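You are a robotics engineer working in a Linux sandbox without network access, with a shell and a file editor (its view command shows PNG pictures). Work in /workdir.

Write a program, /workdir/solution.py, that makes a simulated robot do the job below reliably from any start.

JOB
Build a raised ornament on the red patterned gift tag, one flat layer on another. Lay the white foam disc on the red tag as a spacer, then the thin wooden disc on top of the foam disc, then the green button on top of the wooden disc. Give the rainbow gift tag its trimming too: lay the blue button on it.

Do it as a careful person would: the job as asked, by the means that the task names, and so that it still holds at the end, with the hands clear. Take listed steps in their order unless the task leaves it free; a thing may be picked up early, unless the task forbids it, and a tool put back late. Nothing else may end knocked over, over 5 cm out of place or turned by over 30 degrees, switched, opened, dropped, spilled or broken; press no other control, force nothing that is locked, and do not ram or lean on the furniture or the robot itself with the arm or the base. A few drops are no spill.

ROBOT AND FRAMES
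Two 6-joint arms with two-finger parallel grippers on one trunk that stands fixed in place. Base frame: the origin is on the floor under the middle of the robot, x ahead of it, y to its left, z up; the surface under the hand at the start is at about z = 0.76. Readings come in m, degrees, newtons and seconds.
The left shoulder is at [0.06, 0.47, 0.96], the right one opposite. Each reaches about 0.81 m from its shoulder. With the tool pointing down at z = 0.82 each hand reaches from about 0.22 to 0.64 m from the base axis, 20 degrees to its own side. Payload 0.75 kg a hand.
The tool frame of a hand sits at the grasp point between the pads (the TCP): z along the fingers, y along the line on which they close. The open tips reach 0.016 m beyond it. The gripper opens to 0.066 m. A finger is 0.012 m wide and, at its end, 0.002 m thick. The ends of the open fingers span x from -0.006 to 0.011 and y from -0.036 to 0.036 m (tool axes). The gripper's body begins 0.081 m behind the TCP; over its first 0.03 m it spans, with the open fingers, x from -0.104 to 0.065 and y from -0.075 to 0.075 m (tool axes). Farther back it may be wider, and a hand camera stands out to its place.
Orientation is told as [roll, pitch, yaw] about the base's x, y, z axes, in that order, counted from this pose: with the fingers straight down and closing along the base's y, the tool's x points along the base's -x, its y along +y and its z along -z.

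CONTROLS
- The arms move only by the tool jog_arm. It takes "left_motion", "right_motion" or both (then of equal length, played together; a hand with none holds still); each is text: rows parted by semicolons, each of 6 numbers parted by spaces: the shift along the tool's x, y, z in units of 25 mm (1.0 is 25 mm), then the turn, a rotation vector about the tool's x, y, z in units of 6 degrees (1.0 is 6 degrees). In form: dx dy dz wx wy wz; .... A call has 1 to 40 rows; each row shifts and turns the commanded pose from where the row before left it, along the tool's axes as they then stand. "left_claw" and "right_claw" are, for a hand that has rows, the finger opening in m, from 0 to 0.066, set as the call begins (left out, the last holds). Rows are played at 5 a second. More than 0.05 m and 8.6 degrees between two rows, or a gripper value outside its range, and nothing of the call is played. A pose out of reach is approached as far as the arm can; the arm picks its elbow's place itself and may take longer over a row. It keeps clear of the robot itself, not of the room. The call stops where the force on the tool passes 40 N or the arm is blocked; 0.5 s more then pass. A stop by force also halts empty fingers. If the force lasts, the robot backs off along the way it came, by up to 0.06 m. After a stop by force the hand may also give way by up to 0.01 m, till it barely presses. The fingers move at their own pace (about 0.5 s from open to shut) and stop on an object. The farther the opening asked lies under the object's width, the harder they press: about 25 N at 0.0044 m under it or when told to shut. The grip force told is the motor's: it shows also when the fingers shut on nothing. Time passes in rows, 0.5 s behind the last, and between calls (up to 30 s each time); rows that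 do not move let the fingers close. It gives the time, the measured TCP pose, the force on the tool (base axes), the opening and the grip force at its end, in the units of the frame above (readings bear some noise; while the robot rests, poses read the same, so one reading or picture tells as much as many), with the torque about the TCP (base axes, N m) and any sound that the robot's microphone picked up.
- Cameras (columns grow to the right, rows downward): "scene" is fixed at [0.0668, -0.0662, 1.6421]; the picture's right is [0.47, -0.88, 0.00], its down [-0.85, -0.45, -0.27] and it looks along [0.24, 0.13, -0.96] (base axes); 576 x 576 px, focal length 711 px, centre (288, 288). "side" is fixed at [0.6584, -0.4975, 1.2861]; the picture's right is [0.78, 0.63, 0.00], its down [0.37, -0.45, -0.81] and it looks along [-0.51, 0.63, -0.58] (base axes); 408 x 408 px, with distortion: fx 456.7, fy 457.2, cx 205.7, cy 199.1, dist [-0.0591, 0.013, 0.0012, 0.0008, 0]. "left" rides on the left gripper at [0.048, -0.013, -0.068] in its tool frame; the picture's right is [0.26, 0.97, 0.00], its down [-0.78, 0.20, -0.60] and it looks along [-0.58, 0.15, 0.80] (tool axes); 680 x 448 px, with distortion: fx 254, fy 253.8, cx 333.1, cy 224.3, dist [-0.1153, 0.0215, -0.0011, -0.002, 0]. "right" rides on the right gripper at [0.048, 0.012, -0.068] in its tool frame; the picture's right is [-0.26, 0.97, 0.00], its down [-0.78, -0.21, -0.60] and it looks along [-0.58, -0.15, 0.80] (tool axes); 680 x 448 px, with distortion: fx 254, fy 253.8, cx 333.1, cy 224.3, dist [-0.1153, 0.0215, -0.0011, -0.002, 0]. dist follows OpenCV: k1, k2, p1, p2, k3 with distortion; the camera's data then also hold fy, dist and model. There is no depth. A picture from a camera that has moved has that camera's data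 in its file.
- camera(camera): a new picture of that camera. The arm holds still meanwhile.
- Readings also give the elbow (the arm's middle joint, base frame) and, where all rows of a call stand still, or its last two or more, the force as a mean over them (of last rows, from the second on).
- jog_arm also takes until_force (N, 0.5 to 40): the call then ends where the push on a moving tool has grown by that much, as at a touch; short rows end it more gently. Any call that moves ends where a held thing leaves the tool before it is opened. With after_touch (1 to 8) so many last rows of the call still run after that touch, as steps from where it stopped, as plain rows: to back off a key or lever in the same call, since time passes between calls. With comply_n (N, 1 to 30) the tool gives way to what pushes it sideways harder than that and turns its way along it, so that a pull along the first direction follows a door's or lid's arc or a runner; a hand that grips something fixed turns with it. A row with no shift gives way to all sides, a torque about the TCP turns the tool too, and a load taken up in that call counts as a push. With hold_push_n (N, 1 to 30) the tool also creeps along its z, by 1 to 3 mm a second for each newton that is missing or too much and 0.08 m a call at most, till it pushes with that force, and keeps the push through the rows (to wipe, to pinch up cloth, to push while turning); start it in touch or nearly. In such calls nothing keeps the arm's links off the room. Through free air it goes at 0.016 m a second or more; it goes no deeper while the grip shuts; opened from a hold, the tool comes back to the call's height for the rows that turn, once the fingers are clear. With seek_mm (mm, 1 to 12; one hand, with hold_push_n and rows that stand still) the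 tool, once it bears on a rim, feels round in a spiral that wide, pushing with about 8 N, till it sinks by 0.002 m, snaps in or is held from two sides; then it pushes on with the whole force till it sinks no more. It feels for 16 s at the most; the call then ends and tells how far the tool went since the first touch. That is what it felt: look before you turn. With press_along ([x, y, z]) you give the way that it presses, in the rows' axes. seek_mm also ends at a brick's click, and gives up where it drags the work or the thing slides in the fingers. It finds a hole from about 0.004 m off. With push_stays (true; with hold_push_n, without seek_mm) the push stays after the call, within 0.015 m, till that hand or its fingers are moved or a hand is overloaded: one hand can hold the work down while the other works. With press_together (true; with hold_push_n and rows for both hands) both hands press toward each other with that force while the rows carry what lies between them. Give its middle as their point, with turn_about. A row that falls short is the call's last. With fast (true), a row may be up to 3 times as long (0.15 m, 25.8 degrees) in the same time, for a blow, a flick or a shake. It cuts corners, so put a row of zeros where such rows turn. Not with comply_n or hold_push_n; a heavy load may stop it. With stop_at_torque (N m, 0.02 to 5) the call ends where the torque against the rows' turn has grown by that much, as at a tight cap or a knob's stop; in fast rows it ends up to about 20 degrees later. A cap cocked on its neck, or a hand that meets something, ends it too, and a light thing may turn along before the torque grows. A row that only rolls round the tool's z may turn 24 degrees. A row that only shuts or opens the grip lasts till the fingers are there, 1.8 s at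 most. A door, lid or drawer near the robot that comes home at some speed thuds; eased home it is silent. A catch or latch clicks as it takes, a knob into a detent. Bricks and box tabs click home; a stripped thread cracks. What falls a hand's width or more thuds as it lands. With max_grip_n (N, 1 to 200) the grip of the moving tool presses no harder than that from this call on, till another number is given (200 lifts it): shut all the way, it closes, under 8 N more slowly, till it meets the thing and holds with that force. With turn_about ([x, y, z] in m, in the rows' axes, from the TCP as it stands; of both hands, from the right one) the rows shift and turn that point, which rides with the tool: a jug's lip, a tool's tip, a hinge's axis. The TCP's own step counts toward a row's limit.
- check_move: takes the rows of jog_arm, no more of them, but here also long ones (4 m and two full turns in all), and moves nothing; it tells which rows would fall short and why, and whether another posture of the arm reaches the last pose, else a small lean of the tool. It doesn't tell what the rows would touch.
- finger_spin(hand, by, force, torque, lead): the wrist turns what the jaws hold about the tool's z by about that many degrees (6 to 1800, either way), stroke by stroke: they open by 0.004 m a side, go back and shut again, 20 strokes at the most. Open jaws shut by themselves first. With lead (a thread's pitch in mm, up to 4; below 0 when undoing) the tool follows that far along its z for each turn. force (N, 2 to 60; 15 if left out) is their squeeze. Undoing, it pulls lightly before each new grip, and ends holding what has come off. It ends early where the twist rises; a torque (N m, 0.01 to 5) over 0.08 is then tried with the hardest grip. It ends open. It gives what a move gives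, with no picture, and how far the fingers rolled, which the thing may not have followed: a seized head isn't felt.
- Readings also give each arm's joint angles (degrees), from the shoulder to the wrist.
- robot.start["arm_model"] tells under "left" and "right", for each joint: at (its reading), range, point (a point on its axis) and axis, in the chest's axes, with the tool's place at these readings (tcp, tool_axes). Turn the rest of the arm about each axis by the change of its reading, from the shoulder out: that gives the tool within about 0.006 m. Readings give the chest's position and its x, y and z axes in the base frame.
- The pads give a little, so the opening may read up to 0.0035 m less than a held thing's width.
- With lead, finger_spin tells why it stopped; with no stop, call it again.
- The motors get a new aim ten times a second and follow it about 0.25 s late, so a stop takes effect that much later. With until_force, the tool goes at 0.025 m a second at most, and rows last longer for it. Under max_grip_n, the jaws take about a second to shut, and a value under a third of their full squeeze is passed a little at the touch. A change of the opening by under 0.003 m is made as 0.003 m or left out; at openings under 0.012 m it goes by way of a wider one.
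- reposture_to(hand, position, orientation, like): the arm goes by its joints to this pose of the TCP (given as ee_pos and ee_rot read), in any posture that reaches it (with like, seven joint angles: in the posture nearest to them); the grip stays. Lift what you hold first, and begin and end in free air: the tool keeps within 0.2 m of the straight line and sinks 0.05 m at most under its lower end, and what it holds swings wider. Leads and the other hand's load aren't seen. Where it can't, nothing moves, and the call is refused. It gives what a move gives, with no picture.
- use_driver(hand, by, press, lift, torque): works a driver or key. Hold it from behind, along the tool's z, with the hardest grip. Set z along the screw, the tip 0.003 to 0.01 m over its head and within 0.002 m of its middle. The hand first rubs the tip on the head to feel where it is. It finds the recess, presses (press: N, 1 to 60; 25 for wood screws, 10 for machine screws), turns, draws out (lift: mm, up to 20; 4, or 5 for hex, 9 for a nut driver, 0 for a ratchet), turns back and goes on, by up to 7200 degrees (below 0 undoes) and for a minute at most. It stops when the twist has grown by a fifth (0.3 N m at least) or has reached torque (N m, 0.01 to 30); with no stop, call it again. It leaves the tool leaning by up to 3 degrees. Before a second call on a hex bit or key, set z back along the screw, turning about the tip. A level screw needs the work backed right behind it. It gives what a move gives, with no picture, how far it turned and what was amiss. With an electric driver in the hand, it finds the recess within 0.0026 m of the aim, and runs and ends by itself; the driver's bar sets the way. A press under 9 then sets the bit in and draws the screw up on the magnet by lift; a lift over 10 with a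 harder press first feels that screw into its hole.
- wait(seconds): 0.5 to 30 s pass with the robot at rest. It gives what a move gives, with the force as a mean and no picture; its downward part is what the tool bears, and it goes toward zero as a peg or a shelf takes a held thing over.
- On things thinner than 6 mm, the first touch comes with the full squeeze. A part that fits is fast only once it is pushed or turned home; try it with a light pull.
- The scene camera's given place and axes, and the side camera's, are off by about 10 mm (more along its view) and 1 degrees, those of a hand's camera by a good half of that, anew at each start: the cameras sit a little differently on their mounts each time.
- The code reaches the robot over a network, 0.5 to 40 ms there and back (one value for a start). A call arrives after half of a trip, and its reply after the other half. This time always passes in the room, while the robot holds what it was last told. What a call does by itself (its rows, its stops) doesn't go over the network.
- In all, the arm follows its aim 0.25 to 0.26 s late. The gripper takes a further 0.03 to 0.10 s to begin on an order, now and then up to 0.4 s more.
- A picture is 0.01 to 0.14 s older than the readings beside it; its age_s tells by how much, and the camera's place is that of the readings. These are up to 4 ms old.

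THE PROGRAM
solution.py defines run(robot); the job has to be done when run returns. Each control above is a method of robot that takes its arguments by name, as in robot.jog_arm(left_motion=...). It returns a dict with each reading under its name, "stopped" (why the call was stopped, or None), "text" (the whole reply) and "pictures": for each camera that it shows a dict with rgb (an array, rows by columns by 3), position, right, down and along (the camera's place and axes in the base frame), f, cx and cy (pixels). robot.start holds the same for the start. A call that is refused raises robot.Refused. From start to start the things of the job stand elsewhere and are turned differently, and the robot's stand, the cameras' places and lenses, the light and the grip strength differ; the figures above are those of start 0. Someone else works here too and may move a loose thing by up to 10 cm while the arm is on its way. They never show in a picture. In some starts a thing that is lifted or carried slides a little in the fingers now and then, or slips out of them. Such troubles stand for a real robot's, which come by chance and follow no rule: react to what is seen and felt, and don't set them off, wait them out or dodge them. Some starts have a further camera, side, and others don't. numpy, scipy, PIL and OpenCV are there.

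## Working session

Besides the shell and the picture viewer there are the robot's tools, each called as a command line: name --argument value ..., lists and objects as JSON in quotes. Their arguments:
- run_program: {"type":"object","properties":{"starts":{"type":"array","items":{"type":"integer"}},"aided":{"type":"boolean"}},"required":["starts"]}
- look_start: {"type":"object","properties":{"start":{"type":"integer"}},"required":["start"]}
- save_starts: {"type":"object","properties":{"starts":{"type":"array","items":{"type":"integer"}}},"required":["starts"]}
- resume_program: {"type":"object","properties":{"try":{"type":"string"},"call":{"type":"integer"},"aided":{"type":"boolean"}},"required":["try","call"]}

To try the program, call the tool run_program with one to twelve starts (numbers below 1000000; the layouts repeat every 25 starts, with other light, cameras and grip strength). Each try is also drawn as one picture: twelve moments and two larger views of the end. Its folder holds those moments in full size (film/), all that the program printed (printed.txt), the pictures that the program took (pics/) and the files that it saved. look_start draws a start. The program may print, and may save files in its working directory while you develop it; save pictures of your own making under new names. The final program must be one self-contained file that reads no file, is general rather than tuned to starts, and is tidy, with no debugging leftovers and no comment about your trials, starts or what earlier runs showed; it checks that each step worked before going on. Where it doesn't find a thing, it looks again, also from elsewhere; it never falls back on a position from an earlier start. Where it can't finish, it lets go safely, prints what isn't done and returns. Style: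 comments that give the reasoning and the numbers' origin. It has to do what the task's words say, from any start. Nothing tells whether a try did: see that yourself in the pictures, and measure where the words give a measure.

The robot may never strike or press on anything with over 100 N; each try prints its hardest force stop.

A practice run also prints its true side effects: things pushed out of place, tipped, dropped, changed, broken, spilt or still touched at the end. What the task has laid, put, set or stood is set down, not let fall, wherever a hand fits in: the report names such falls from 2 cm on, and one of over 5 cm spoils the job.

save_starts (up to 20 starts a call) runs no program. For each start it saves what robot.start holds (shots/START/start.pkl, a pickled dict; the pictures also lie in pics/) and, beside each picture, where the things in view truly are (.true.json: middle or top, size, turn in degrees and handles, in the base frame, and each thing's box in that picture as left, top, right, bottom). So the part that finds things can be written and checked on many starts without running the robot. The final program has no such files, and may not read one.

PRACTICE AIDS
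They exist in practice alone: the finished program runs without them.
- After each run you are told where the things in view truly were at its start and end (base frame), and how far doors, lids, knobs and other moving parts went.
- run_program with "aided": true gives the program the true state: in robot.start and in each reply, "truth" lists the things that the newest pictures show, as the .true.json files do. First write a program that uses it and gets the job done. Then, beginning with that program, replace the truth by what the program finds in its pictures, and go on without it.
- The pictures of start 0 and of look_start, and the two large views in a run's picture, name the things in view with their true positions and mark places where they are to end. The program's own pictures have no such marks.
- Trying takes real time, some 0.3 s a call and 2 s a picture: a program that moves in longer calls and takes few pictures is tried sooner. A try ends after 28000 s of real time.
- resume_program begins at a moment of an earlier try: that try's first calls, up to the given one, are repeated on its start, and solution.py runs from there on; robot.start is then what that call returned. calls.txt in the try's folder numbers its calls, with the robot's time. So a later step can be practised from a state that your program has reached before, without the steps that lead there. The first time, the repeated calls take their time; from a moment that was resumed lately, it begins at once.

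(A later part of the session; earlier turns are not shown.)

```bash
cd /workdir; ls; ls runs | tail -20; wc -l src/*.py; cat runs/017_start0/log.txt | head -200
```

```text
__pycache__
dev
pics
runs
shots
solution.py
src
src_v1
src_v2
start0
015_start14
015_start15
015_start16
015_start17
015_start18
015_start20
015_start21
015_start22
015_start23
015_start24
016_start0
016_start1
016_start2
016_start20
016_start24
017_start0
017_start1
017_start29
017_start30
017_start37
  100 src/p0_head.py
  268 src/p1_view.py
  139 src/p2_find.py
  206 src/p3_arm.py
  484 src/p4_job.py
 1197 total
    0 #0 p0 layout 0
    4 #1 p0 near [-0.1 -0.5 -0.8 -0.5  0.1 -0.1] [0. 0. 0. 0. 0. 0.]
    8 #2 p0 near [ 1.   1.1  0.3  0.9 -0.4  0. ] [0. 0. 0. 0. 0. 0.]
    8 #3 p1    TRUE foam (0.439, 0.065, 0.763) 0 106.0
    8 #3 p1    TRUE red (0.298, -0.08, 0.76) 0 -168.0
    8 #3 p1    TRUE wood (0.374, 0.045, 0.762) 0 102.0
    8 #3 p1    TRUE green (0.443, -0.172, 0.761) 0 140.0
    8 #3 p1    TRUE blue (0.458, 0.105, 0.761) 0 61.0
    8 #3 p1    TRUE rainbow (0.324, 0.184, 0.761) 0 -41.0
   12 #4 p1 near [-0.3 -0.2 -1.6  0.   0.  -0.3] [0. 0. 0. 0. 0. 0.]
   13 #6 p2 near [-0.1  1.2 -0.2 -0.2 -0.1  0.2] [0. 0. 0. 0. 0. 0.]
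   15 #8 p3 near [-0.4 -0.5 -0.5 -0.1  0.1 -0.3] [0. 0. 0. 0. 0. 0.]
   17 #10 p4 near [-1.4  0.6 -0.7  0.   0.1  0. ] [0. 0. 0. 0. 0. 0.]
   20 #11 p4 near [-1.6 -0.9 -0.3 -0.7  0.4  0. ] [0. 0. 0. 0. 0. 0.]
   20 #11 p4 cal left 1.0 [0.61 0.59 0.58] [-2.7  1.9  9.3  0.1 -0.5 -0.3] [-1.4  1.6  1.9  1.1  3.4 -2.9] [  5.2  -5.6 -11.7   0.6   0.3  -0. ]
   32 #12 p4 near [-1.   0.4 -1.9 -0.   0.4  0.2] [0. 0. 0. 0. 0. 0.]
   33 #14 p5 near [ 0.5  0.6 -0.7  0.   0.  -0.2] [0. 0. 0. 0. 0. 0.]
   35 #16 p6 near [ 0.7  0.9 -0.7  0.1  0.   0. ] [0. 0. 0. 0. 0. 0.]
   37 #18 p7 near [-0.8  0.2  0.7  0.4  0.   0.3] [0. 0. 0. 0. 0. 0.]
   40 #19 p7 near [-1.2  0.4  0.2  0.9  0.   0.1] [0. 0. 0. 0. 0. 0.]
   40 #19 p7 cal right 0.99 [0.61 0.6  0.58 0.58 0.59 0.61] [4.3 4.6 6.  0.3 0.3 0.2] [-1.1 -4.6  0.6 -0.7  0.2 -3. ] [  9.5  -2.3 -15.6   0.6   0.3   0.4]
   40 #20 p8 locate red gift tag [ 0.296 -0.084  0.76 ] 285.0 1.17
   40 #20 p8 locate rainbow gift tag [0.32  0.182 0.76 ] 50.0 1.05
   40 #20 p8 sight blue button [0.456 0.102 0.76 ] 0.99
   40 #20 p8 sight green button [ 0.441 -0.176  0.76 ] 0.98
   40 #20 p8 sight wooden disc [0.371 0.042 0.76 ] 0.77
   40 #20 p8 sight white foam disc [0.437 0.062 0.76 ] 0.79
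   40 #20 p8 FAULT tilt white foam disc
   40 #20 p8 plan white foam disc left 1.2 [ 32.     -32.2469 -66.9139] red gift tag
   62 #21 p8 near [-2.4  1.  -4.   0.6  0.3 -0.5] [0. 0. 0. 0. 0. 0.]
   64 #22 p8 near [-0.6  0.6 -1.8  0.3  0.1  0.1] [0. 0. 0. 0. 0. 0.]
   64 #23 p9 searched 0.01
   64 #23 p9 look left 0.19 [-1.4  1.6  1.9  1.1  3.4 -2.9]
   64 #23 p9 close white foam disc 0.68
   64 #23 p9 measure white foam disc [0.4263 0.0475 0.76  ] [ 1.2 -2.5  0. ] 0.64
   67 #24 p9 near [-2.3  0.8 -3.6  0.1  0.4  0.2] [0. 0. 0. 0. 0. 0.]
   69 #25 p9 near [-0.5  0.6 -1.   0.   0.1 -0.2] [-0.1 -0.2 -0.2  0.1  0.1 -0.4]
   69 #26 p10 searched -0.02
   69 #26 p10 look left 0.23 [-1.4  1.6  1.9  1.1  3.4 -2.9]
   69 #26 p10 measure white foam disc [0.4268 0.0495 0.76  ] [0.5 2.  0. ] 0.61
   73 #27 p10 near [ 0.1 -0.4 -0.6 -0.1  0.2  0.3] [-0.1 -0.2 -0.3  0.2  0.2 -0.4]
   73 #28 p11 searched -0.02
   73 #28 p11 look left 0.22 [-1.4  1.6  1.9  1.1  3.4 -2.9]
   73 #28 p11 measure white foam disc [0.427  0.0492 0.76  ] [ 0.2 -0.3  0. ] 0.6
   76 #30 p11 felt True 5.88 [-0.1 -0.   5.9 -0.   0.2  0.2] bias 0.0
   80 #32 p11 grip 0.0244 [ 4.  -1.7  4.6  0.1 -0.2 -0.1] [ 9.9 -0.  17.6]
   82 #33 p11 near [ 0.2  3.4 -3.7  0.9  0.1  0. ] [-0.1 -0.3 -0.2 -0.2  0.1 -0.2]
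   83 #34 p11 near [ 0.2  0.6 -2.1  0.5 -0.1 -0.5] [-0.1 -0.3 -0.2 -0.2  0.1 -0.2]
   87 #35 p11 near [ 2.3  2.8 -1.7  1.1 -0.7 -0.2] [-0.1 -0.3 -0.2 -0.2  0.1 -0.2]
   87 #36 p12    TRUE foam (0.31, -0.067, 0.774) 3 71.0
   87 #36 p12 searched 0.13
   87 #36 p12 look left 0.13 [-1.4  1.6  1.9  1.1  3.4 -2.9]
   87 #37 p13    TRUE foam (0.31, -0.068, 0.774) 2 71.0
   87 #37 p13 locate red gift tag [ 0.29  -0.086  0.76 ] 290.0 0.81
   91 #38 p13 near [ 1.9  1.2 -1.6  0.6 -0.4 -0.5] [-0.1 -0.3 -0.2 -0.2  0.1 -0.2]
   91 #39 p14    TRUE foam (0.303, -0.071, 0.77) 2 70.0
   91 #39 p14 searched 0.19
   91 #39 p14 look left 0.2 [-1.4  1.6  1.9  1.1  3.4 -2.9]
   91 #40 p15 locate red gift tag [ 0.29  -0.086  0.76 ] 290.0 0.76
   96 #41 p15 near [ 1.9  0.8  0.2  0.3 -0.5 -0.1] [-0.1 -0.3 -0.2 -0.2  0.1 -0.2]
   98 #42 p15 near [ 1.4  0.  -0.3  0.1 -0.2 -0.1] [-0.  -0.3 -0.1  0.5 -0.  -0.6]
   99 #43 p15 near [-0.5  0.1 -0.4  0.1 -0.  -0. ] [ 0.1 -0.4 -0.   0.6 -0.  -0.4]
  101 #46 p15 lowered True [ 0.4  0.1  5.4  0.1 -0.  -0. ]
  109 #52 p15 near [-0.7  2.1 -5.7  0.8  0.2 -0. ] [ 0.  -0.4 -0.1  0.6 -0.  -0.4]
  111 #53 p15 near [-0.2  1.5 -5.6  0.7  0.1  0. ] [ 0.  -0.4 -0.1  0.6 -0.  -0.4]
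  111 #54 p16    TRUE foam (0.299, -0.071, 0.764) 0 68.0
  111 #54 p16    TRUE red (0.293, -0.08, 0.76) 0 -168.0
  111 #54 p16 searched -0.0
  111 #54 p16 look left 0.03 [-1.4  1.6  1.9  1.1  3.4 -2.9]
  111 #54 p16 measure white foam disc [ 0.2865 -0.0873  0.7604] [-3.5 -2.3  0. ] 0.78
  111 #54 p16 LAID white foam disc [-3.5 -1.3  0.4]
  114 #55 p16 near [-1.   3.  -6.7  1.   0.2  0.1] [ 0.  -0.4 -0.1  0.6 -0.  -0.4]
  116 #56 p16 near [-1.2  1.8 -6.5  0.9  0.3 -0.3] [ 0.  -0.4 -0.1  0.6 -0.  -0.4]
  122 #57 p16 near [-1.3 -2.4  1.2 -1.2  0.3 -0.5] [ 0.  -0.4 -0.1  0.6 -0.  -0.4]
  122 #58 p17 locate red gift tag [ 0.29  -0.084  0.76 ] 285.0 0.95
  122 #58 p17 locate rainbow gift tag [0.32  0.182 0.76 ] 50.0 1.06
  122 #58 p17 sight blue button [0.456 0.102 0.76 ] 0.99
  122 #58 p17 sight green button [ 0.441 -0.176  0.76 ] 0.98
  122 #58 p17 sight wooden disc [0.371 0.042 0.76 ] 0.77
  122 #58 p17 sight white foam disc None 0.0
  122 #58 p17 sight white foam disc [ 0.296 -0.075  0.76 ] 1.0
  122 #58 p17 FAULT tilt wooden disc
  122 #58 p17 plan wooden disc left 0.8 [ 32.     -31.4814 -66.5822] white foam disc
  129 #59 p17 near [-0.2  0.   1.6  0.1 -0.1  0. ] [ 0.  -0.4 -0.1  0.6 -0.  -0.4]
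  131 #60 p17 near [ 0.1 -0.3  1.3  0.1  0.   0.1] [ 0.  -0.4 -0.1  0.6 -0.  -0.4]
  131 #61 p18 searched 0.02
  131 #61 p18 look left 0.28 [-1.4  1.6  1.9  1.1  3.4 -2.9]
  131 #61 p18 close wooden disc 0.18
  131 #61 p18 PRINT A move failed: the wooden disc isn't where it was seen.
  135 #62 p18 near [-0.8  0.4 -2.   0.4  0.4 -0.1] [ 0.  -0.4 -0.1  0.6 -0.  -0.4]
  140 #63 p18 near [-1.3 -3.3  2.3 -1.3 -0.  -0.4] [ 0.  -0.4 -0.1  0.6 -0.  -0.4]
  140 #64 p19 locate red gift tag [ 0.29  -0.084  0.76 ] 285.0 0.95
  140 #64 p19 locate rainbow gift tag [0.32  0.182 0.76 ] 50.0 1.05
  140 #64 p19 sight blue button [0.456 0.102 0.76 ] 0.99
  140 #64 p19 sight green button [ 0.441 -0.176  0.76 ] 0.98
  140 #64 p19 sight wooden disc [0.63  0.225 0.76 ] 0.29
  140 #64 p19 sight white foam disc [ 0.2959 -0.075   0.7604] 1.0
  144 #65 p19 near [ 0.8 -2.   2.8 -0.7 -0.1 -0.1] [ 0.  -0.4 -0.1  0.6 -0.  -0.4]
  144 #66 p20 look left 0.58 [-1.7  4.5  0.3  0.9  3.5 -2.7]
  150 #67 p20 near [-1.7 -1.6  1.8 -0.3  0.6 -0.5] [ 0.  -0.4 -0.1  0.6 -0.  -0.4]
  150 #68 p21 look left 0.62 [-1.2  4.8  0.6  1.1  3.3 -2.8]
  155 #69 p21 near [-2.  -0.6  1.5 -0.   0.3 -0.4] [ 0.  -0.4 -0.1  0.6 -0.  -0.4]
  155 #70 p22 look left 0.63 [ 2.1  7.5  1.3  2.2  3.  -2.7]
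  161 #71 p22 near [-1.5 -1.9  3.8 -1.5 -0.1 -0.2] [ 0.  -0.4 -0.1  0.6 -0.  -0.4]
  161 #72 p23 sight wooden disc [0.673 0.225 0.76 ] 0.45
  161 #72 p23 plan wooden disc left 3.7 [ 20.     -21.774  -66.5822] white foam disc
  167 #73 p23 near [-1.3 -3.8  3.7 -0.5  0.5 -0.6] [ 0.  -0.4 -0.1  0.6 -0.  -0.4]
  169 #74 p23 near [-0.6 -2.1  3.  -0.7  0.6 -0.3] [ 0.  -0.4 -0.1  0.6 -0.  -0.4]
  169 #75 p24 look left 0.85 [ 0.7  3.6 -3.6  1.4  3.  -2.9]
  169 #75 p24 close wooden disc 0.44
  169 #75 p24 measure wooden disc [0.687  0.2252 0.76  ] [ 3.  -0.8  0. ] 0.32
  169 #75 p24 PRINT A move failed: the wooden disc isn't where it was seen.
  171 #76 p24 near [-3.3 -3.2 -9.9 -0.5  1.5 -0.6] [ 0.  -0.4 -0.1  0.6 -0.  -0.4]
  173 #77 p24 near [-1.4 -3.  -6.6 -0.4  1.1 -0.3] [ 0.  -0.4 -0.1  0.6 -0.  -0.4]
  178 #78 p24 near [ 0.2 -1.6  2.8 -1.1 -0.3 -0.5] [ 0.  -0.4 -0.1  0.6 -0.  -0.4]
  178 #79 p25 locate red gift tag [ 0.29  -0.084  0.76 ] 285.0 0.95
  178 #79 p25 locate rainbow gift tag [0.32  0.182 0.76 ] 50.0 1.06
  178 #79 p25 sight blue button [0.456 0.102 0.76 ] 0.99
  178 #79 p25 sight green button [ 0.441 -0.176  0.76 ] 0.98
  178 #79 p25 sight wooden disc [0.631 0.225 0.76 ] 0.3
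  178 #79 p25 sight white foam disc [ 0.2959 -0.075   0.7604] 1.0
  183 #80 p25 near [-0.6 -1.3  2.4 -0.6 -0.1  0. ] [ 0.  -0.4 -0.1  0.6 -0.  -0.4]
  183 #81 p26 look left 0.58 [-1.8  4.4  0.5  0.9  3.5 -2.7]
  188 #82 p26 near [-2.4 -1.1  1.5 -0.2  0.5 -0.2] [ 0.  -0.4 -0.1  0.6 -0.  -0.4]
  188 #83 p27 look left 0.62 [-1.1  4.7  0.7  1.1  3.4 -2.8]
  193 #84 p27 near [-2.4 -1.1  1.1  0.1  0.3 -0.2] [ 0.  -0.4 -0.1  0.6 -0.  -0.4]
  193 #85 p28 look left 0.64 [ 2.   7.6  1.1  2.1  3.  -2.8]
  199 #86 p28 near [-1.8 -2.7  3.5 -1.4  0.  -0.3] [ 0.  -0.4 -0.1  0.6 -0.  -0.4]
  199 #87 p29 sight wooden disc [ 0.674 -0.227  0.76 ] 0.43
  199 #87 p29 plan wooden disc right 5.1 [24.     21.5968 59.1497] white foam disc
  206 #88 p29 near [-1.3  2.  -7.1  0.3  0.8  0.2] [0. 0. 0. 0. 0. 0.]
  207 #89 p29 near [-0.9  1.2 -8.4  0.   0.9  0.2] [0. 0. 0. 0. 0. 0.]
  207 #90 p30 look right 0.75 [ 0.6 -3.7 -0.   0.6  1.  -2.8]
  207 #90 p30 close wooden disc 0.54
  207 #90 p30 measure wooden disc [ 0.6868 -0.2305  0.76  ] [1.8 0.5 0. ] 0.38
  209 #91 p30 near [-2.8  2.4 -9.2  0.6  0.8  0.1] [0. 0. 0. 0. 0. 0.]
  211 #92 p30 near [ 0.4  1.1 -0.3  0.1 -0.   0.1] [-0.  -0.6 -0.  -0.7  0.2  0.3]
  213 #93 p30 near [-0.4  0.1 -1.8 -0.2  0.2 -0.1] [-0.1 -0.7  0.3 -0.8  0.1  0.3]
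  213 #94 p31 look right 0.81 [ 0.2 -4.   0.5  0.4  0.9 -2.9]
  213 #94 p31 measure wooden disc [ 0.6898 -0.2292  0.76  ] [3.  1.3 0. ] 0.33
  213 #94 p31 PRINT A move failed: the wooden disc has moved.
  216 #95 p31 near [-1.  -1.8 -6.3 -0.3  0.7 -0.3] [-0.1 -1.   0.6 -0.7 -0.1  0.2]
  217 #96 p31 near [-0.3 -1.2 -2.6 -0.1  0.3 -0. ] [-0.1 -1.   0.6 -0.7 -0.1  0.2]
  222 #97 p31 near [-2.7 -2.6  2.1  0.4 -1.   0.1] [-0.1 -1.   0.6 -0.7 -0.1  0.2]
  222 #98 p32 locate red gift tag [ 0.29  -0.084  0.76 ] 285.0 0.95
  222 #98 p32 locate rainbow gift tag [0.32  0.182 0.76 ] 50.0 1.06
  222 #98 p32 sight blue button [0.456 0.102 0.76 ] 0.99
  222 #98 p32 sight green button [ 0.441 -0.176  0.76 ] 0.98
  222 #98 p32 sight wooden disc None 0.0
  222 #98 p32 sight wooden disc [0.606 0.224 0.76 ] 0.28
  222 #98 p32 sight white foam disc [ 0.2959 -0.075   0.7604] 1.0
  227 #99 p32 near [-0.9 -1.6  2.1 -0.8 -0.2 -0.4] [ 0.  -0.4 -0.1  0.6 -0.  -0.4]
  227 #100 p33 look left 0.58 [-1.8  4.6  0.5  1.   3.5 -2.7]
  232 #101 p33 near [-2.3 -1.7  1.5 -0.4  0.5 -0.2] [ 0.  -0.4 -0.1  0.6 -0.  -0.4]
  232 #102 p34 look left 0.62 [-1.1  5.   0.5  1.1  3.4 -2.9]
  238 #103 p34 near [-2.2 -0.3  0.8  0.1  0.2 -0.1] [ 0.  -0.4 -0.1  0.6 -0.  -0.4]
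  238 #104 p35 look left 0.63 [ 2.1  7.2  1.2  2.1  3.1 -2.7]
  244 #105 p35 near [-1.3 -2.7  3.1 -1.4 -0.2 -0.3] [ 0.  -0.4 -0.1  0.6 -0.  -0.4]
  244 #106 p36 sight wooden disc [ 0.673 -0.227  0.76 ] 0.42
  244 #106 p36 plan wooden disc right 5.0 [24.     21.6288 59.1497] white foam disc
  250 #107 p36 near [-0.  -0.6 -0.5 -0.2  0.3 -0.1] [-0.1 -1.   0.6 -0.7 -0.1  0.2]
  252 #108 p36 near [ 0.4 -0.9  0.8 -0.1 -0.1 -0. ] [-0.1 -1.   0.6 -0.7 -0.1  0.2]
  252 #109 p37 look right 0.72 [ 0.6 -3.6 -0.2  0.6  1.  -2.9]
  252 #109 p37 close wooden disc 0.48
  252 #109 p37 measure wooden disc [ 0.6877 -0.2312  0.76  ] [ 2.8 -0.3  0. ] 0.37
  254 #110 p37 near [ 0.1  1.  -0.4 -0.   0.1 -0.1] [-0.1 -1.   0.6 -0.7 -0.1  0.2]
  256 #111 p37 near [ 0.2  0.3  1.9  0.1 -0.1 -0. ] [-0.2 -1.2  0.9 -0.6 -0.4  0. ]
  256 #112 p38 look right 0.79 [ 0.5 -3.6 -0.6  0.7  1.  -2.9]
  256 #112 p38 measure wooden disc [ 0.69   -0.2302  0.76  ] [2.2 1.  0. ] 0.31
  256 #112 p38 PRINT A move failed: the wooden disc has moved.
  258 #113 p38 near [ -0.7  -2.7 -10.   -0.3   0.7   0. ] [-0.2 -1.   0.9 -0.6 -0.4 -0. ]
  260 #114 p38 near [ -1.   -3.  -11.1  -0.4   0.9   0.1] [-0.2 -1.   0.9 -0.6 -0.4 -0. ]
  265 #115 p38 near [-2.6 -3.8  1.6  0.4 -0.9  0.2] [-0.2 -1.   0.9 -0.6 -0.4 -0. ]
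  265 #116 p39 locate red gift tag [ 0.29  -0.084  0.76 ] 285.0 0.95
  265 #116 p39 locate rainbow gift tag [0.32  0.182 0.76 ] 50.0 1.05
  265 #116 p39 sight blue button [0.456 0.102 0.76 ] 0.99
  265 #116 p39 sight green button [ 0.441 -0.176  0.76 ] 0.98
  265 #116 p39 sight wooden disc None 0.0
  265 #116 p39 sight wooden disc [0.63  0.225 0.76 ] 0.29
  265 #116 p39 sight white foam disc [ 0.2959 -0.075   0.7604] 1.0
  270 #117 p39 near [-0.7 -3.5  2.7 -0.7 -0.  -0.2] [ 0.  -0.4 -0.1  0.6 -0.  -0.4]
  270 #118 p40 look left 0.58 [-1.3  4.7  0.4  0.9  3.5 -2.7]
  275 #119 p40 near [-1.9 -2.8  0.9 -0.5  0.6 -0.2] [ 0.  -0.4 -0.1  0.6 -0.  -0.4]
  275 #120 p41 look left 0.62 [-1.1  5.   0.6  1.1  3.3 -2.9]
  280 #121 p41 near [-2.4 -1.4 -0.2  0.   0.3 -0.4] [ 0.  -0.4 -0.1  0.6 -0.  -0.4]
  280 #122 p42 look left 0.64 [ 2.1  7.6  1.5  2.1  3.  -2.8]
  286 #123 p42 near [-0.7 -2.5  3.2 -1.2 -0.3 -0.3] [ 0.  -0.4 -0.1  0.6 -0.  -0.4]
  286 #124 p43 sight wooden disc [ 0.672 -0.227  0.76 ] 0.46
  286 #124 p43 plan wooden disc right 4.9 [24.     21.6609 59.1497] white foam disc
  293 #125 p43 near [-1.1 -2.3 -0.4 -0.2  0.3  0. ] [-0.2 -1.   0.9 -0.6 -0.4 -0. ]
  294 #126 p43 near [-0.2 -1.2 -0.6  0.   0.2  0. ] [-0.2 -1.   0.9 -0.6 -0.4 -0. ]
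  294 #127 p44 look right 0.73 [ 0.5 -3.3 -0.3  0.7  0.8 -2.9]
  294 #127 p44 close wooden disc 0.33
  294 #127 p44 PRINT A move failed: the wooden disc isn't where it was seen.
  296 #128 p44 near [-2.1 -2.4 -6.8 -0.3  0.9  0.1] [-0.2 -1.   0.9 -0.6 -0.4 -0. ]
  298 #129 p44 near [-1.2 -2.6 -6.3 -0.4  0.7  0.2] [-0.2 -1.   0.9 -0.6 -0.4 -0. ]
  303 #130 p44 near [-3.2 -4.1  1.9  0.5 -1.1  0.3] [-0.2 -1.   0.9 -0.6 -0.4 -0. ]
  303 #131 p45 locate red gift tag [ 0.29  -0.084  0.76 ] 285.0 0.95
  303 #131 p45 locate rainbow gift tag [0.32  0.182 0.76 ] 50.0 1.05
  303 #131 p45 sight blue button [0.456 0.102 0.76 ] 0.99
```

```bash
cd /workdir; cat src/p0_head.py src/p1_view.py
```

```text
"""Stack foam disc, wooden disc and green button on the red gift tag, and lay the blue button on the rainbow tag.

The things are 3 to 7 mm thick, while the arms' readings are off by millimetres and degrees. So all is measured
in the pictures: each hand camera is placed against its own fingertips, and each of its pictures is laid over the
scene camera's picture of the table, which tells where the hand truly is. The last millimetres down are felt.
"""
import copy
import itertools
from collections import namedtuple

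import cv2
import numpy as np
from scipy import ndimage
from scipy.optimize import least_squares
from scipy.spatial.transform import Rotation

MM = 0.001
TABLE = 0.76            # height of the table top, from the task
MAT = 2 * MM            # thickness of the dark craft mat
AREA = (0.19, 0.80, -0.45, 0.45)    # x and y range of the table that the scene camera shows
DISC_AREA = (0.20, 0.68, -0.38, 0.38)       # the part of it that the hands can work in

# Colours are told as log ratios (brightness, red/green, green/blue) less those of the table's wood in the same
# picture, which takes out exposure and colour cast. The ranges span matt to glossy, with a margin.
Disc = namedtuple("Disc", "name radius height grip rim low high")
FOAM = Disc("white foam disc", 15 * MM, 7 * MM, 4, 0.4, (-0.35, -0.19, -0.32), (0.9, -0.05, -0.12))
WOOD = Disc("wooden disc", 12.5 * MM, 4 * MM, 20, 0.1, (-0.6, -0.04, -0.06), (0.5, 0.10, 0.14))
GREEN = Disc("green button", 8 * MM, 3 * MM, 20, 0.6, (-1.2, -0.85, -0.19), (0.3, -0.19, 0.22))
BLUE = Disc("blue button", 8 * MM, 3 * MM, 20, 0.6, (-1.2, -0.62, -0.90), (0.3, -0.14, -0.33))
DISCS = (FOAM, WOOD, GREEN, BLUE)

# A tag is a rectangle with two cut corners. Its tints (red/green, green/blue) run from the square end to the cut end.
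Tag = namedtuple("Tag", "name length width cut height tints")
RED = Tag("red gift tag", 127 * MM, 70 * MM, 20 * MM, 0.4 * MM, ((0.7, -0.36), (0.7, -0.36)))
RAINBOW = Tag("rainbow gift tag", 109 * MM, 60 * MM, 16 * MM, 3 * MM,
              ((0.15, -0.48), (0.05, -0.44), (-0.14, -0.25), (-0.16, -0.17), (-0.11, -0.15), (-0.04, -0.13),
               (0.17, -0.24), (0.21, -0.30)))
TAGS = (RED, RAINBOW)

BASES = {FOAM: RED, WOOD: FOAM, GREEN: WOOD, BLUE: RAINBOW}     # what goes on what, in the order asked

# A fingertip in the tool frame, measured from the fingers' outlines in the hand cameras: its end edge runs along x,
# and the slopes tell how its two long edges spread (x, y outward) for each metre back from the end.
TIP_Z, TIP_NEAR, TIP_FAR, TIP_THICK = 16 * MM, 9.3 * MM, -0.45 * MM, 2 * MM
SLOPE_NEAR, SLOPE_FAR = (0.206, 0.435), (-0.350, 0.097)
OPEN = 0.066

UP = np.array([0.0, 0.0, 1.0])
STRAIGHT_DOWN = np.diag([-1.0, 1.0, -1.0])      # the tool's axes at zero roll, pitch and yaw


# ---------------------------------------------------------------- poses

def pose_of(position, axes):
    pose = np.eye(4)
    pose[:3, :3], pose[:3, 3] = axes, position
    return pose


def apply(pose, points):
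    return np.asarray(points) @ pose[:3, :3].T + pose[:3, 3]


def nudged(pose, change):
    """The pose shifted by change[:3] and turned about its own origin by the rotation vector change[3:]."""
    return pose_of(pose[:3, 3] + change[:3], Rotation.from_rotvec(change[3:]).as_matrix() @ pose[:3, :3])


def difference(pose, other):
    """The change for which nudged(other, change) is pose."""
    return np.r_[pose[:3, 3] - other[:3, 3], Rotation.from_matrix(pose[:3, :3] @ other[:3, :3].T).as_rotvec()]


def shifted(pose, shift):
    return pose_of(pose[:3, 3] + shift, pose[:3, :3])


def square_axes(axes):
    """The true rotation nearest to axes that were told rounded."""
    u, _, v = np.linalg.svd(axes)
    return u @ v


def spread(metres, degrees):
    return np.r_[[metres] * 3, [np.radians(degrees)] * 3]


def circle(count):
    angles = np.arange(count) * 2 * np.pi / count
    return np.c_[np.cos(angles), np.sin(angles)]


def heading(yaw):
    return np.array([np.cos(yaw), np.sin(yaw), 0.0])


def apart(a, b):
    """Distance seen from above."""
    return float(np.hypot(a[0] - b[0], a[1] - b[1]))


# ---------------------------------------------------------------- pictures

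def told_pose(picture):
    return pose_of(picture["position"], square_axes(np.array([picture[k] for k in ("right", "down", "along")]).T))


def to_pixels(picture, points):
    """Pixel places of points in the camera's frame; far-off directions are cut, as the lens model folds back there."""
    depth = np.maximum(points[..., 2], np.hypot(points[..., 0], points[..., 1]) / 2.4 + 1e-6)
    x, y = points[..., 0] / depth, points[..., 1] / depth
    k1, k2, p1, p2, k3 = (float(k) for k in picture.get("dist", (0,) * 5))
    r2 = x * x + y * y
    gain = 1 + r2 * (k1 + r2 * (k2 + r2 * k3))
    u = picture["f"] * (x * gain + 2 * p1 * x * y + p2 * (r2 + 2 * x * x)) + picture["cx"]
    v = picture.get("fy", picture["f"]) * (y * gain + p1 * (r2 + 2 * y * y) + 2 * p2 * x * y) + picture["cy"]
    return np.stack([u, v], -1) - 0.5


def sample(image, pixels):
    return ndimage.map_coordinates(image, [pixels[..., 1], pixels[..., 0]], order=1, mode="nearest")


def blur(image, sigma):
    return cv2.GaussianBlur(image, (0, 0), sigma)


def shrink(mask, cells):
    kernel = np.ones((2 * cells + 1,) * 2, np.uint8)
    return cv2.erode(mask.astype(np.uint8), kernel, borderValue=0) > 0


def grid(area, step, height):
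    """Points of a level grid, rows along y and columns along x."""
    x, y = np.meshgrid(np.arange(area[0], area[1], step), np.arange(area[2], area[3], step))
    return np.dstack([x, y, np.full_like(x, height)]).astype(np.float32)


def around(place, reach):
    return place[0] - reach, place[0] + reach, place[1] - reach, place[1] + reach


def is_dark(colour):
    """Dark and without a tint: the robot, or the mat."""
    return (colour[..., 0] < -0.55) & (np.hypot(colour[..., 1] + 0.1, colour[..., 2] + 0.2) < 0.25)


class View:
    """A picture with the pose of its camera, its colours against the table's, and a mask of the usable pixels."""

    def __init__(self, picture):
        self.picture = picture
        self.pose = told_pose(picture)
        rgb = picture["rgb"].astype(np.float32) + 12        # the 12 calms the grain in dark parts
        logs = np.log(rgb)
        colour = np.dstack([np.log(rgb.mean(2)), logs[..., 0] - logs[..., 1], logs[..., 1] - logs[..., 2]])
        some = cv2.blur(colour, (5, 5))[::4, ::4].reshape(-1, 3)
        bright = some[:, 0] > np.percentile(some[:, 0], 95) - 0.6
        woody = bright & (abs(some[:, 1] - 0.17) < 0.25) & (abs(some[:, 2] - 0.35) < 0.27)
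        self.colour = colour - np.median(some[woody if woody.sum() > 100 else bright], 0)
        self.usable = shrink(np.ones(rgb.shape[:2], bool), 2).astype(np.uint8)

    def pixels(self, points):
        points = np.asarray(points)
        return to_pixels(self.picture, apply(np.linalg.inv(self.pose).astype(points.dtype), points))

    def cover(self, points, margin=4):
        """Marks the outline of a convex body, given by its corner points, as not showing the table."""
        outline = cv2.convexHull(np.round(self.pixels(points)).astype(np.int32))
        cv2.fillConvexPoly(self.usable, outline, 0)
        cv2.polylines(self.usable, [outline], True, 0, 2 * margin)

    def without(self, points):
        """A copy of the view with that body covered."""
        view = copy.copy(self)
        view.usable = self.usable.copy()
        view.cover(points, 2)
        return view

    def from_above(self, points, step):
        """The colours at the points of a grid, and which of them are seen, at 17 degrees to the table or steeper."""
        pixels = self.pixels(points).astype(np.float32)
        distance = np.linalg.norm(points - self.pose[:3, 3].astype(np.float32), axis=-1)
        seen = cv2.remap(self.usable, pixels, None, cv2.INTER_NEAREST) > 0
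        seen &= self.pose[2, 3] - points[..., 2] > 0.3 * distance
        source = self.colour
        if seen.any():
            pixels_a_cell = step * self.picture["f"] / np.median(distance[seen])
            if pixels_a_cell > 1.3:
                source = blur(source, 0.4 * pixels_a_cell)
        return cv2.remap(source, pixels, None, cv2.INTER_LINEAR, borderMode=cv2.BORDER_REPLICATE), seen


# ---------------------------------------------------------------- the hand camera against its fingers

def finger_edges(gap):
    """Points on the three straight edges of each fingertip's outline, with the edges' directions and the side."""
    far = np.array([TIP_FAR, gap / 2, TIP_Z])
    near = np.array([TIP_NEAR, gap / 2, TIP_Z])
    outer = near + [0, TIP_THICK, 0]
    length = 28 * MM                                        # farther back the finger is rounded
    lines = ((far + np.r_[SLOPE_FAR, -1] * length, far, np.linspace(0, 0.93, 14)),
             (far, near, np.linspace(0.2, 0.8, 6)),
             (outer, outer + np.r_[SLOPE_NEAR, -1] * length, np.linspace(0.08, 1, 14)))
    rows = [np.r_[(a + (b - a) * t) * (1, side, 1), (b - a) * (1, side, 1), side]
            for side in (-1, 1) for a, b, parts in lines for t in parts]
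    rows = np.array(rows)
    return rows[:, :3], rows[:, 3:6], rows[:, 6]


def finger_outline(picture, mount, gap):
    """Pixel places of the edge points and the normals that point away from the finger."""
    points, directions, sides = finger_edges(gap)
    to_camera = np.linalg.inv(mount)
    pixels = to_pixels(picture, apply(to_camera, points))
    along = to_pixels(picture, apply(to_camera, points + 0.01 * directions)) - pixels
    along /= np.linalg.norm(along, axis=1, keepdims=True)
    return pixels, np.c_[along[:, 1], -along[:, 0]] * sides[:, None]


def fit_mount(shots, nominal):
    """The camera's pose in the tool frame from (picture, gap) pairs, and the share of edge points that fit it."""
    greys = [np.sqrt(picture["rgb"].astype(np.float32).mean(2) + 4) for picture, _ in shots]
    # The camera sits some 5 mm off its told place: first try all shifts up to 20 mm for the strongest outline.
    steps = np.arange(-19.5, 20, 1.5) * MM
    shifts = np.array(np.meshgrid(steps, steps, steps)).reshape(3, -1).T
    contrast = 0
    for (picture, gap), grey in zip(shots, greys):
        normals = finger_outline(picture, nominal, gap)[1]
        pixels = to_pixels(picture, apply(np.linalg.inv(nominal), finger_edges(gap)[0] - shifts[:, None]))
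        soft = blur(grey, 2)
        contrast = contrast + (sample(soft, pixels + 4 * normals) - sample(soft, pixels - 4 * normals)).mean(1)
    change = np.r_[shifts[contrast.argmax()], 0, 0, 0]
    for reach in (8, 4, 2):
        offsets = np.arange(-reach, reach + 0.1, 0.25)
        found = []
        for (picture, gap), grey in zip(shots, greys):
            pixels, normals = finger_outline(picture, nudged(nominal, change), gap)
            profiles = sample(grey, pixels[:, None] + normals[:, None] * offsets[:, None])
            rise = ndimage.gaussian_filter1d(profiles, 3, axis=1, order=1)
            # A finger in front of the dark mat has no edge; such points are left out.
            found.append((pixels + normals * offsets[rise.argmax(1), None], rise.max(1) > 0.08))

        def misses(trial):
            parts = []
            for (picture, gap), (edges, clear) in zip(shots, found):
                pixels, normals = finger_outline(picture, nudged(nominal, trial), gap)
                parts.append(((edges - pixels) * normals).sum(1) * clear)
            return np.r_[np.concatenate(parts), 0.3 * trial / spread(6 * MM, 0.6)]

        fit = least_squares(misses, change, loss="cauchy", f_scale=0.3, x_scale=spread(MM, 0.6))
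        change = fit.x
    fitting = (abs(fit.fun[:-6]) < 0.7) & np.concatenate([clear for _, clear in found])
    return nudged(nominal, change), fitting.mean()


def cover_fingers(view, tool, gap):
    """Masks both fingers, slice by slice; from 30 mm behind the tip on they bulge outward."""
    def slice_at(back, side):
        bulge = 0.9 * max(0.0, back - 30 * MM)
        near, far = TIP_NEAR + SLOPE_NEAR[0] * back, TIP_FAR + SLOPE_FAR[0] * back
        inner, outer = gap / 2 + SLOPE_FAR[1] * back, gap / 2 + TIP_THICK + SLOPE_NEAR[1] * back + bulge
        return [(x, side * y, TIP_Z - back) for x, y in
                ((far, inner), (near, inner), (near + 0.3 * bulge, outer), (far, outer))]

    for side in (-1, 1):
        for back in np.arange(0, 70, 5) * MM:
            view.cover(apply(tool, slice_at(back, side) + slice_at(back + 5 * MM, side)))


# ---------------------------------------------------------------- the hand camera against the table

def detail(colour, seen):
    """The fine pattern of a top view at an even contrast: wood grain counts, soft shadows and gloss do not."""
    weight = seen.astype(np.float32)[..., None]

    def mean(values, sigma):
        return blur(values * weight, sigma).reshape(values.shape) / (blur(weight, sigma)[..., None] + 1e-6)

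    pattern = mean(colour, 1.0) - mean(colour, 3.5)
    strength = mean((pattern ** 2).sum(2, keepdims=True), 5.0)
    return pattern * weight / np.sqrt(strength + 0.02 ** 2), shrink(seen, 3)


class TableMap:
    """The scene camera's picture, used as a map on which the hand cameras' pictures are placed."""

    def __init__(self, view):
        self.view = view

    def ground(self, camera, step):
        """A grid on the table and on the mat, as far as a camera at that pose sees it well."""
        height = camera[2, 3] - TABLE
        x0, x1, y0, y1 = around(camera[:3, 3] + 0.8 * height * camera[:3, 2], min(2.2 * height, 0.35))
        points = grid((max(x0, AREA[0]), max(x1, AREA[0] + 0.1), y0, y1), step, TABLE)
        colour, seen = self.view.from_above(points, step)
        points[..., 2] += MAT * (blur(is_dark(colour).astype(np.float32), 3 * MM / step) > 0.4)
        return points

    def search(self, view, tool):
        """A first pose for the view: the best match among turns of up to 7.5 degrees about the tool's TCP."""
        step, slack = 5 * MM, 12                            # the scene camera may be off by 50 mm on the table
        points = self.ground(view.pose, step)
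        pattern, known = detail(*self.view.from_above(points, step))
        pattern = np.pad(pattern * known[..., None], ((slack, slack), (slack, slack), (0, 0)))
        mount = np.linalg.inv(tool) @ view.pose
        best, best_pose = -np.inf, view.pose
        turns = np.radians(np.arange(-7.5, 8, 3))
        for turn in np.array(np.meshgrid(turns, turns, turns)).reshape(3, -1).T:
            view.pose = nudged(tool, np.r_[0, 0, 0, turn]) @ mount
            own, seen = detail(*view.from_above(points, step))
            own *= seen[..., None]
            match = cv2.matchTemplate(pattern, own, cv2.TM_CCORR) / np.sqrt((own ** 2).sum() + 1)
            if match.max() > best:
                row, column = np.unravel_index(match.argmax(), match.shape)
                best, best_pose = match.max(), shifted(view.pose, np.array([column - slack, row - slack, 0]) * step)
        view.pose = best_pose

    def equations(self, view, points, step):
        """Normal equations for changes of (the view's pose, the scene camera's pose), and the patterns' likeness."""
        own, seen = detail(*view.from_above(points, step))
        mapped, known = detail(*self.view.from_above(points, step))
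        both = seen & known
        if both.sum() < 200:
            return np.zeros((12, 12)), np.zeros(12), 0.0
        dot = [blur((a * b).sum(2), 6)[both] for a, b in ((own, mapped), (own, own), (mapped, mapped))]
        likeness = dot[0] / np.sqrt(dot[1] * dot[2] + 1e-6)
        slope_y, slope_x = (slope[both] for slope in np.gradient((own + mapped) / 2, step, axis=(0, 1)))
        columns = []
        for camera, sign in ((view.pose, 1), (self.view.pose, -1)):
            # How the pattern slides over the table when that camera is shifted or turned.
            ray = (points[both] - camera[:3, 3])[:, None]
            slope = np.stack([slope_x, slope_y, -(slope_x * ray[..., 0] + slope_y * ray[..., 1]) / ray[..., 2]], -1)
            columns += [sign * slope, sign * np.cross(ray, slope)]
        jacobian = np.concatenate(columns, -1).reshape(-1, 12)
        miss = (own - mapped)[both]
        # Patches that differ (a thing moved, or stands high) count little; about 20 cells share one error.
        weight = np.repeat(np.clip(likeness, 0.05, 1) ** 2 / (1 + (miss ** 2).sum(1)) / 20, 3)
        weighted = jacobian.T * weight
        return weighted @ jacobian, weighted @ miss.ravel(), float(likeness.mean())

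    def place(self, views, doubts):
        """Refines the poses of the views, coarse to fine; returns how well each matches the map, from 0 to 1.

        doubts(poses) gives what speaks against the poses (the views', then the scene camera's), in standard
        deviations.
        """
        everyone = list(views) + [self.view]
        size = 6 * len(everyone)
        for step, rounds in ((4 * MM, 8), (2 * MM, 5), (1.3 * MM, 3)):
            grounds = [self.ground(view.pose, step) for view in views]
            for _ in range(rounds):
                def doubts_after(change):
                    return doubts([nudged(view.pose, part) for view, part in zip(everyone, change.reshape(-1, 6))])

                now = doubts_after(np.zeros(size))
                slopes = np.array([(doubts_after(1e-6 * unit) - now) / 1e-6 for unit in np.eye(size)])
                matrix, vector, likeness = slopes @ slopes.T, -slopes @ now, []
                for i, (view, points) in enumerate(zip(views, grounds)):
                    block, part, alike = self.equations(view, points, step)
                    index = np.r_[6 * i:6 * i + 6, size - 6:size]
                    matrix[np.ix_(index, index)] += block
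                    vector[index] += part
                    likeness.append(alike)
                for view, change in zip(everyone, np.linalg.solve(matrix, vector).reshape(-1, 6)):
                    view.pose = nudged(view.pose, change)
        return likeness
```

```bash
cd /workdir; cat src/p2_find.py
```

```text
# ---------------------------------------------------------------- finding the things

EDGE_WEIGHTS = np.array([1.0, 2.5, 2.5], np.float32)       # tints differ less than brightness, and shadows spare them


def has_colour(colour, disc):
    return ((colour >= disc.low) & (colour <= disc.high)).all(-1)


def find_disc(view, disc, area, foot=TABLE, avoid=()):
    """The likeliest middle of a disc that rests at height foot, to about 1 mm, and a score from 0 to 1.

    A place scores if it has the disc's colour just inside the rim, and a step to another colour (for wood on
    wood: to the shadow at its foot) nearly all round.
    """
    step = MM
    pad = int(disc.radius / step) + 5
    points = grid(np.array(area) + np.array([-1, 1, -1, 1]) * pad * step, step, foot + disc.height)
    colour, seen = view.from_above(points, step)
    colour = blur(colour, 0.7)
    fits = has_colour(colour, disc) & seen
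    ring = np.zeros((2 * pad + 1,) * 2, np.float32)
    cv2.circle(ring, (pad, pad), int(round(disc.radius / step)) - 3, 1, 2)
    likely = cv2.filter2D(fits.astype(np.float32), -1, ring / ring.sum()) > 0.6
    for place in avoid:
        likely &= np.linalg.norm(points[..., :2] - place[:2], axis=-1) > disc.radius
    cells = np.argwhere(likely[pad:-pad, pad:-pad]) + pad

    def on_circle(image, middles, radius):
        offsets = np.round(circle(24) * radius / step).astype(int)
        return image[middles[:, :1] + offsets[:, 1], middles[:, 1:] + offsets[:, 0]]

    best = (None, 0.0)
    for first in range(0, len(cells), 20000):
        middles = cells[first:first + 20000]
        inside, outside = disc.radius - 1.6 * MM, disc.radius + 1.6 * MM
        fall = (on_circle(colour, middles, inside) - on_circle(colour, middles, outside)) * EDGE_WEIGHTS
        edge = np.tanh(np.maximum(fall[..., 0] / disc.rim, np.hypot(fall[..., 1], fall[..., 2]) / 0.4))
        edge *= on_circle(seen, middles, outside) & on_circle(fits, middles, disc.radius - 3 * MM)
        # The weaker half of the rim decides, so that corners between other things don't pass.
        score = 0.7 * np.sort(edge, axis=1)[:, 3:15].mean(1) + 0.3 * edge.mean(1)
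        if score.max() > best[1]:
            best = (np.r_[points[tuple(middles[score.argmax()])][:2], foot].astype(float), float(score.max()))
    return best


def fit_disc(view, disc, guess, reach):
    """The middle of a disc's foot from a close view, which may show only a part of it, and a score from 0 to 1.

    Its outline, the far half of the top rim and the near half of the foot rim, is laid where the colour changes most.
    """
    step = 0.25 * MM
    camera = view.pose[:3, 3]
    points = grid(around(guess, disc.radius + reach + 1.5 * disc.height + 3 * MM), step, guess[2] + disc.height)
    colour, seen = view.from_above(points, step)
    colour = blur(colour, 0.4 * MM / step)
    slope_y, slope_x = np.gradient(colour * EDGE_WEIGHTS, step / MM, axis=(0, 1))
    normals = circle(48)
    top = guess[:2] + normals * disc.radius * 0.98          # the edges are slightly rounded
    near = normals @ (camera[:2] - guess[:2]) > 0
    # Seen in the plane of the top, the foot lies a little nearer to the camera.
    outline = top + near[:, None] * (camera[:2] - top) * disc.height / (camera[2] - guess[2])
    inside = top - normals * 1.3 * MM
    if disc is WOOD:                                        # on the table, little but its shaded side stands out
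        outline, normals = np.r_[outline, top[near]], np.r_[normals, normals[near]]
    shifts = np.argwhere(np.ones((2 * int(reach / step) + 1,) * 2)) - int(reach / step)

    def at(image, places):
        cells = np.round((places - points[0, 0, :2]) / step).astype(int) + shifts[:, None]
        return image[np.clip(cells[..., 1], 0, image.shape[0] - 1), np.clip(cells[..., 0], 0, image.shape[1] - 1)]

    strength = np.linalg.norm(at(slope_x, outline) * normals[:, :1] + at(slope_y, outline) * normals[:, 1:], axis=-1)
    # The rim of a disc below is told apart by green/blue, the one tint that shade and the red tag's glow leave alone.
    tint = at(colour[..., 2], outline - normals * MM)
    strength *= (tint > disc.low[2] - 0.08) & (tint < disc.high[2] + 0.15)
    # Hidden parts count neither way, but a quarter of the outline has to show.
    shown = at(seen, outline)
    score = (strength / (strength + 0.15) * shown).sum(1) / np.maximum(shown.sum(1), len(outline) / 4)
    coloured = at(has_colour(colour, disc) & seen, inside).sum(1) / np.maximum(at(seen, inside).sum(1), 1)
    score *= np.minimum(1, 0.2 + 1.2 * coloured)
    return guess + np.r_[shifts[score.argmax()] * step, 0], float(score.max())


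def tag_picture(tag, turn, step):
    """The tints of a tag seen from above, with zeros round it."""
    half = int(0.56 * np.hypot(tag.length, tag.width) / step)
    offsets = np.dstack(np.meshgrid(*[np.arange(-half, half + 1) * step] * 2))
    stations = ((np.arange(len(tag.tints)) + 0.5) / len(tag.tints) - 0.5) * tag.length
    along = offsets @ heading(turn)[:2]
    tints = np.dstack([np.interp(along, stations, channel) for channel in np.array(tag.tints).T])
    return (tints * (beyond_tag(tag, turn, offsets) < 0)[..., None]).astype(np.float32)


def beyond_tag(tag, turn, offsets):
    """How far outside a tag's outline the points at these offsets from its middle lie."""
    along = offsets @ heading(turn)[:2]
    across = abs(offsets @ heading(turn + np.pi / 2)[:2]) - tag.width / 2
    corner = (along - tag.length / 2 + across + tag.cut) / np.sqrt(2)
    return np.max([abs(along) - tag.length / 2, across, corner], axis=0)


def find_tag(views, tag, known=None):
    """A tag's middle and turn from views that may each show a part, and a score: the share of it that is seen right.

    A part alone may fit in several ways, so the known middle and turn are kept if they fit nearly as well.
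    """
    step = 2 * MM
    points = grid(np.array(AREA) + (-0.08, 0, 0, 0), step, TABLE)
    total = np.zeros(points.shape[:2] + (2,), np.float32)
    count = np.zeros(points.shape[:2], np.float32)
    for view in views:
        colour, seen = view.from_above(points, step)
        seen &= ~is_dark(colour)                            # an arm is in the way
        if tag is not RED:
            seen &= colour[..., 1] < 0.42                   # the red tag would pass for a very strong pink
        total += colour[..., 1:] * seen[..., None]
        count += seen
    evidence = np.dstack([total / np.maximum(count, 1)[..., None], np.minimum(count, 1)])

    def gains(turn):
        """By how much the tag explains the tints better than bare table does, for each place of its middle."""
        tints = tag_picture(tag, turn, step)
        energy = (tints ** 2).sum(2)
        gain = cv2.matchTemplate(evidence, np.dstack([2 * tints, -energy]), cv2.TM_CCORR) / energy.sum()
        return np.pad(gain, len(tints) // 2)

    best = (None, 0.0, 0.0)
    for turn in np.radians(np.arange(0, 360, 5)):
        gain = gains(turn)
        if gain.max() > best[2]:
            best = (points.reshape(-1, 3)[gain.argmax()].astype(float), turn, float(gain.max()))
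    if known is not None:
        column, row = np.round((known[0] - points[0, 0])[:2] / step).astype(int)
        gain = float(gains(known[1])[row, column])
        if gain > 0.93 * best[2]:
            best = (*known, gain)
    return best
```

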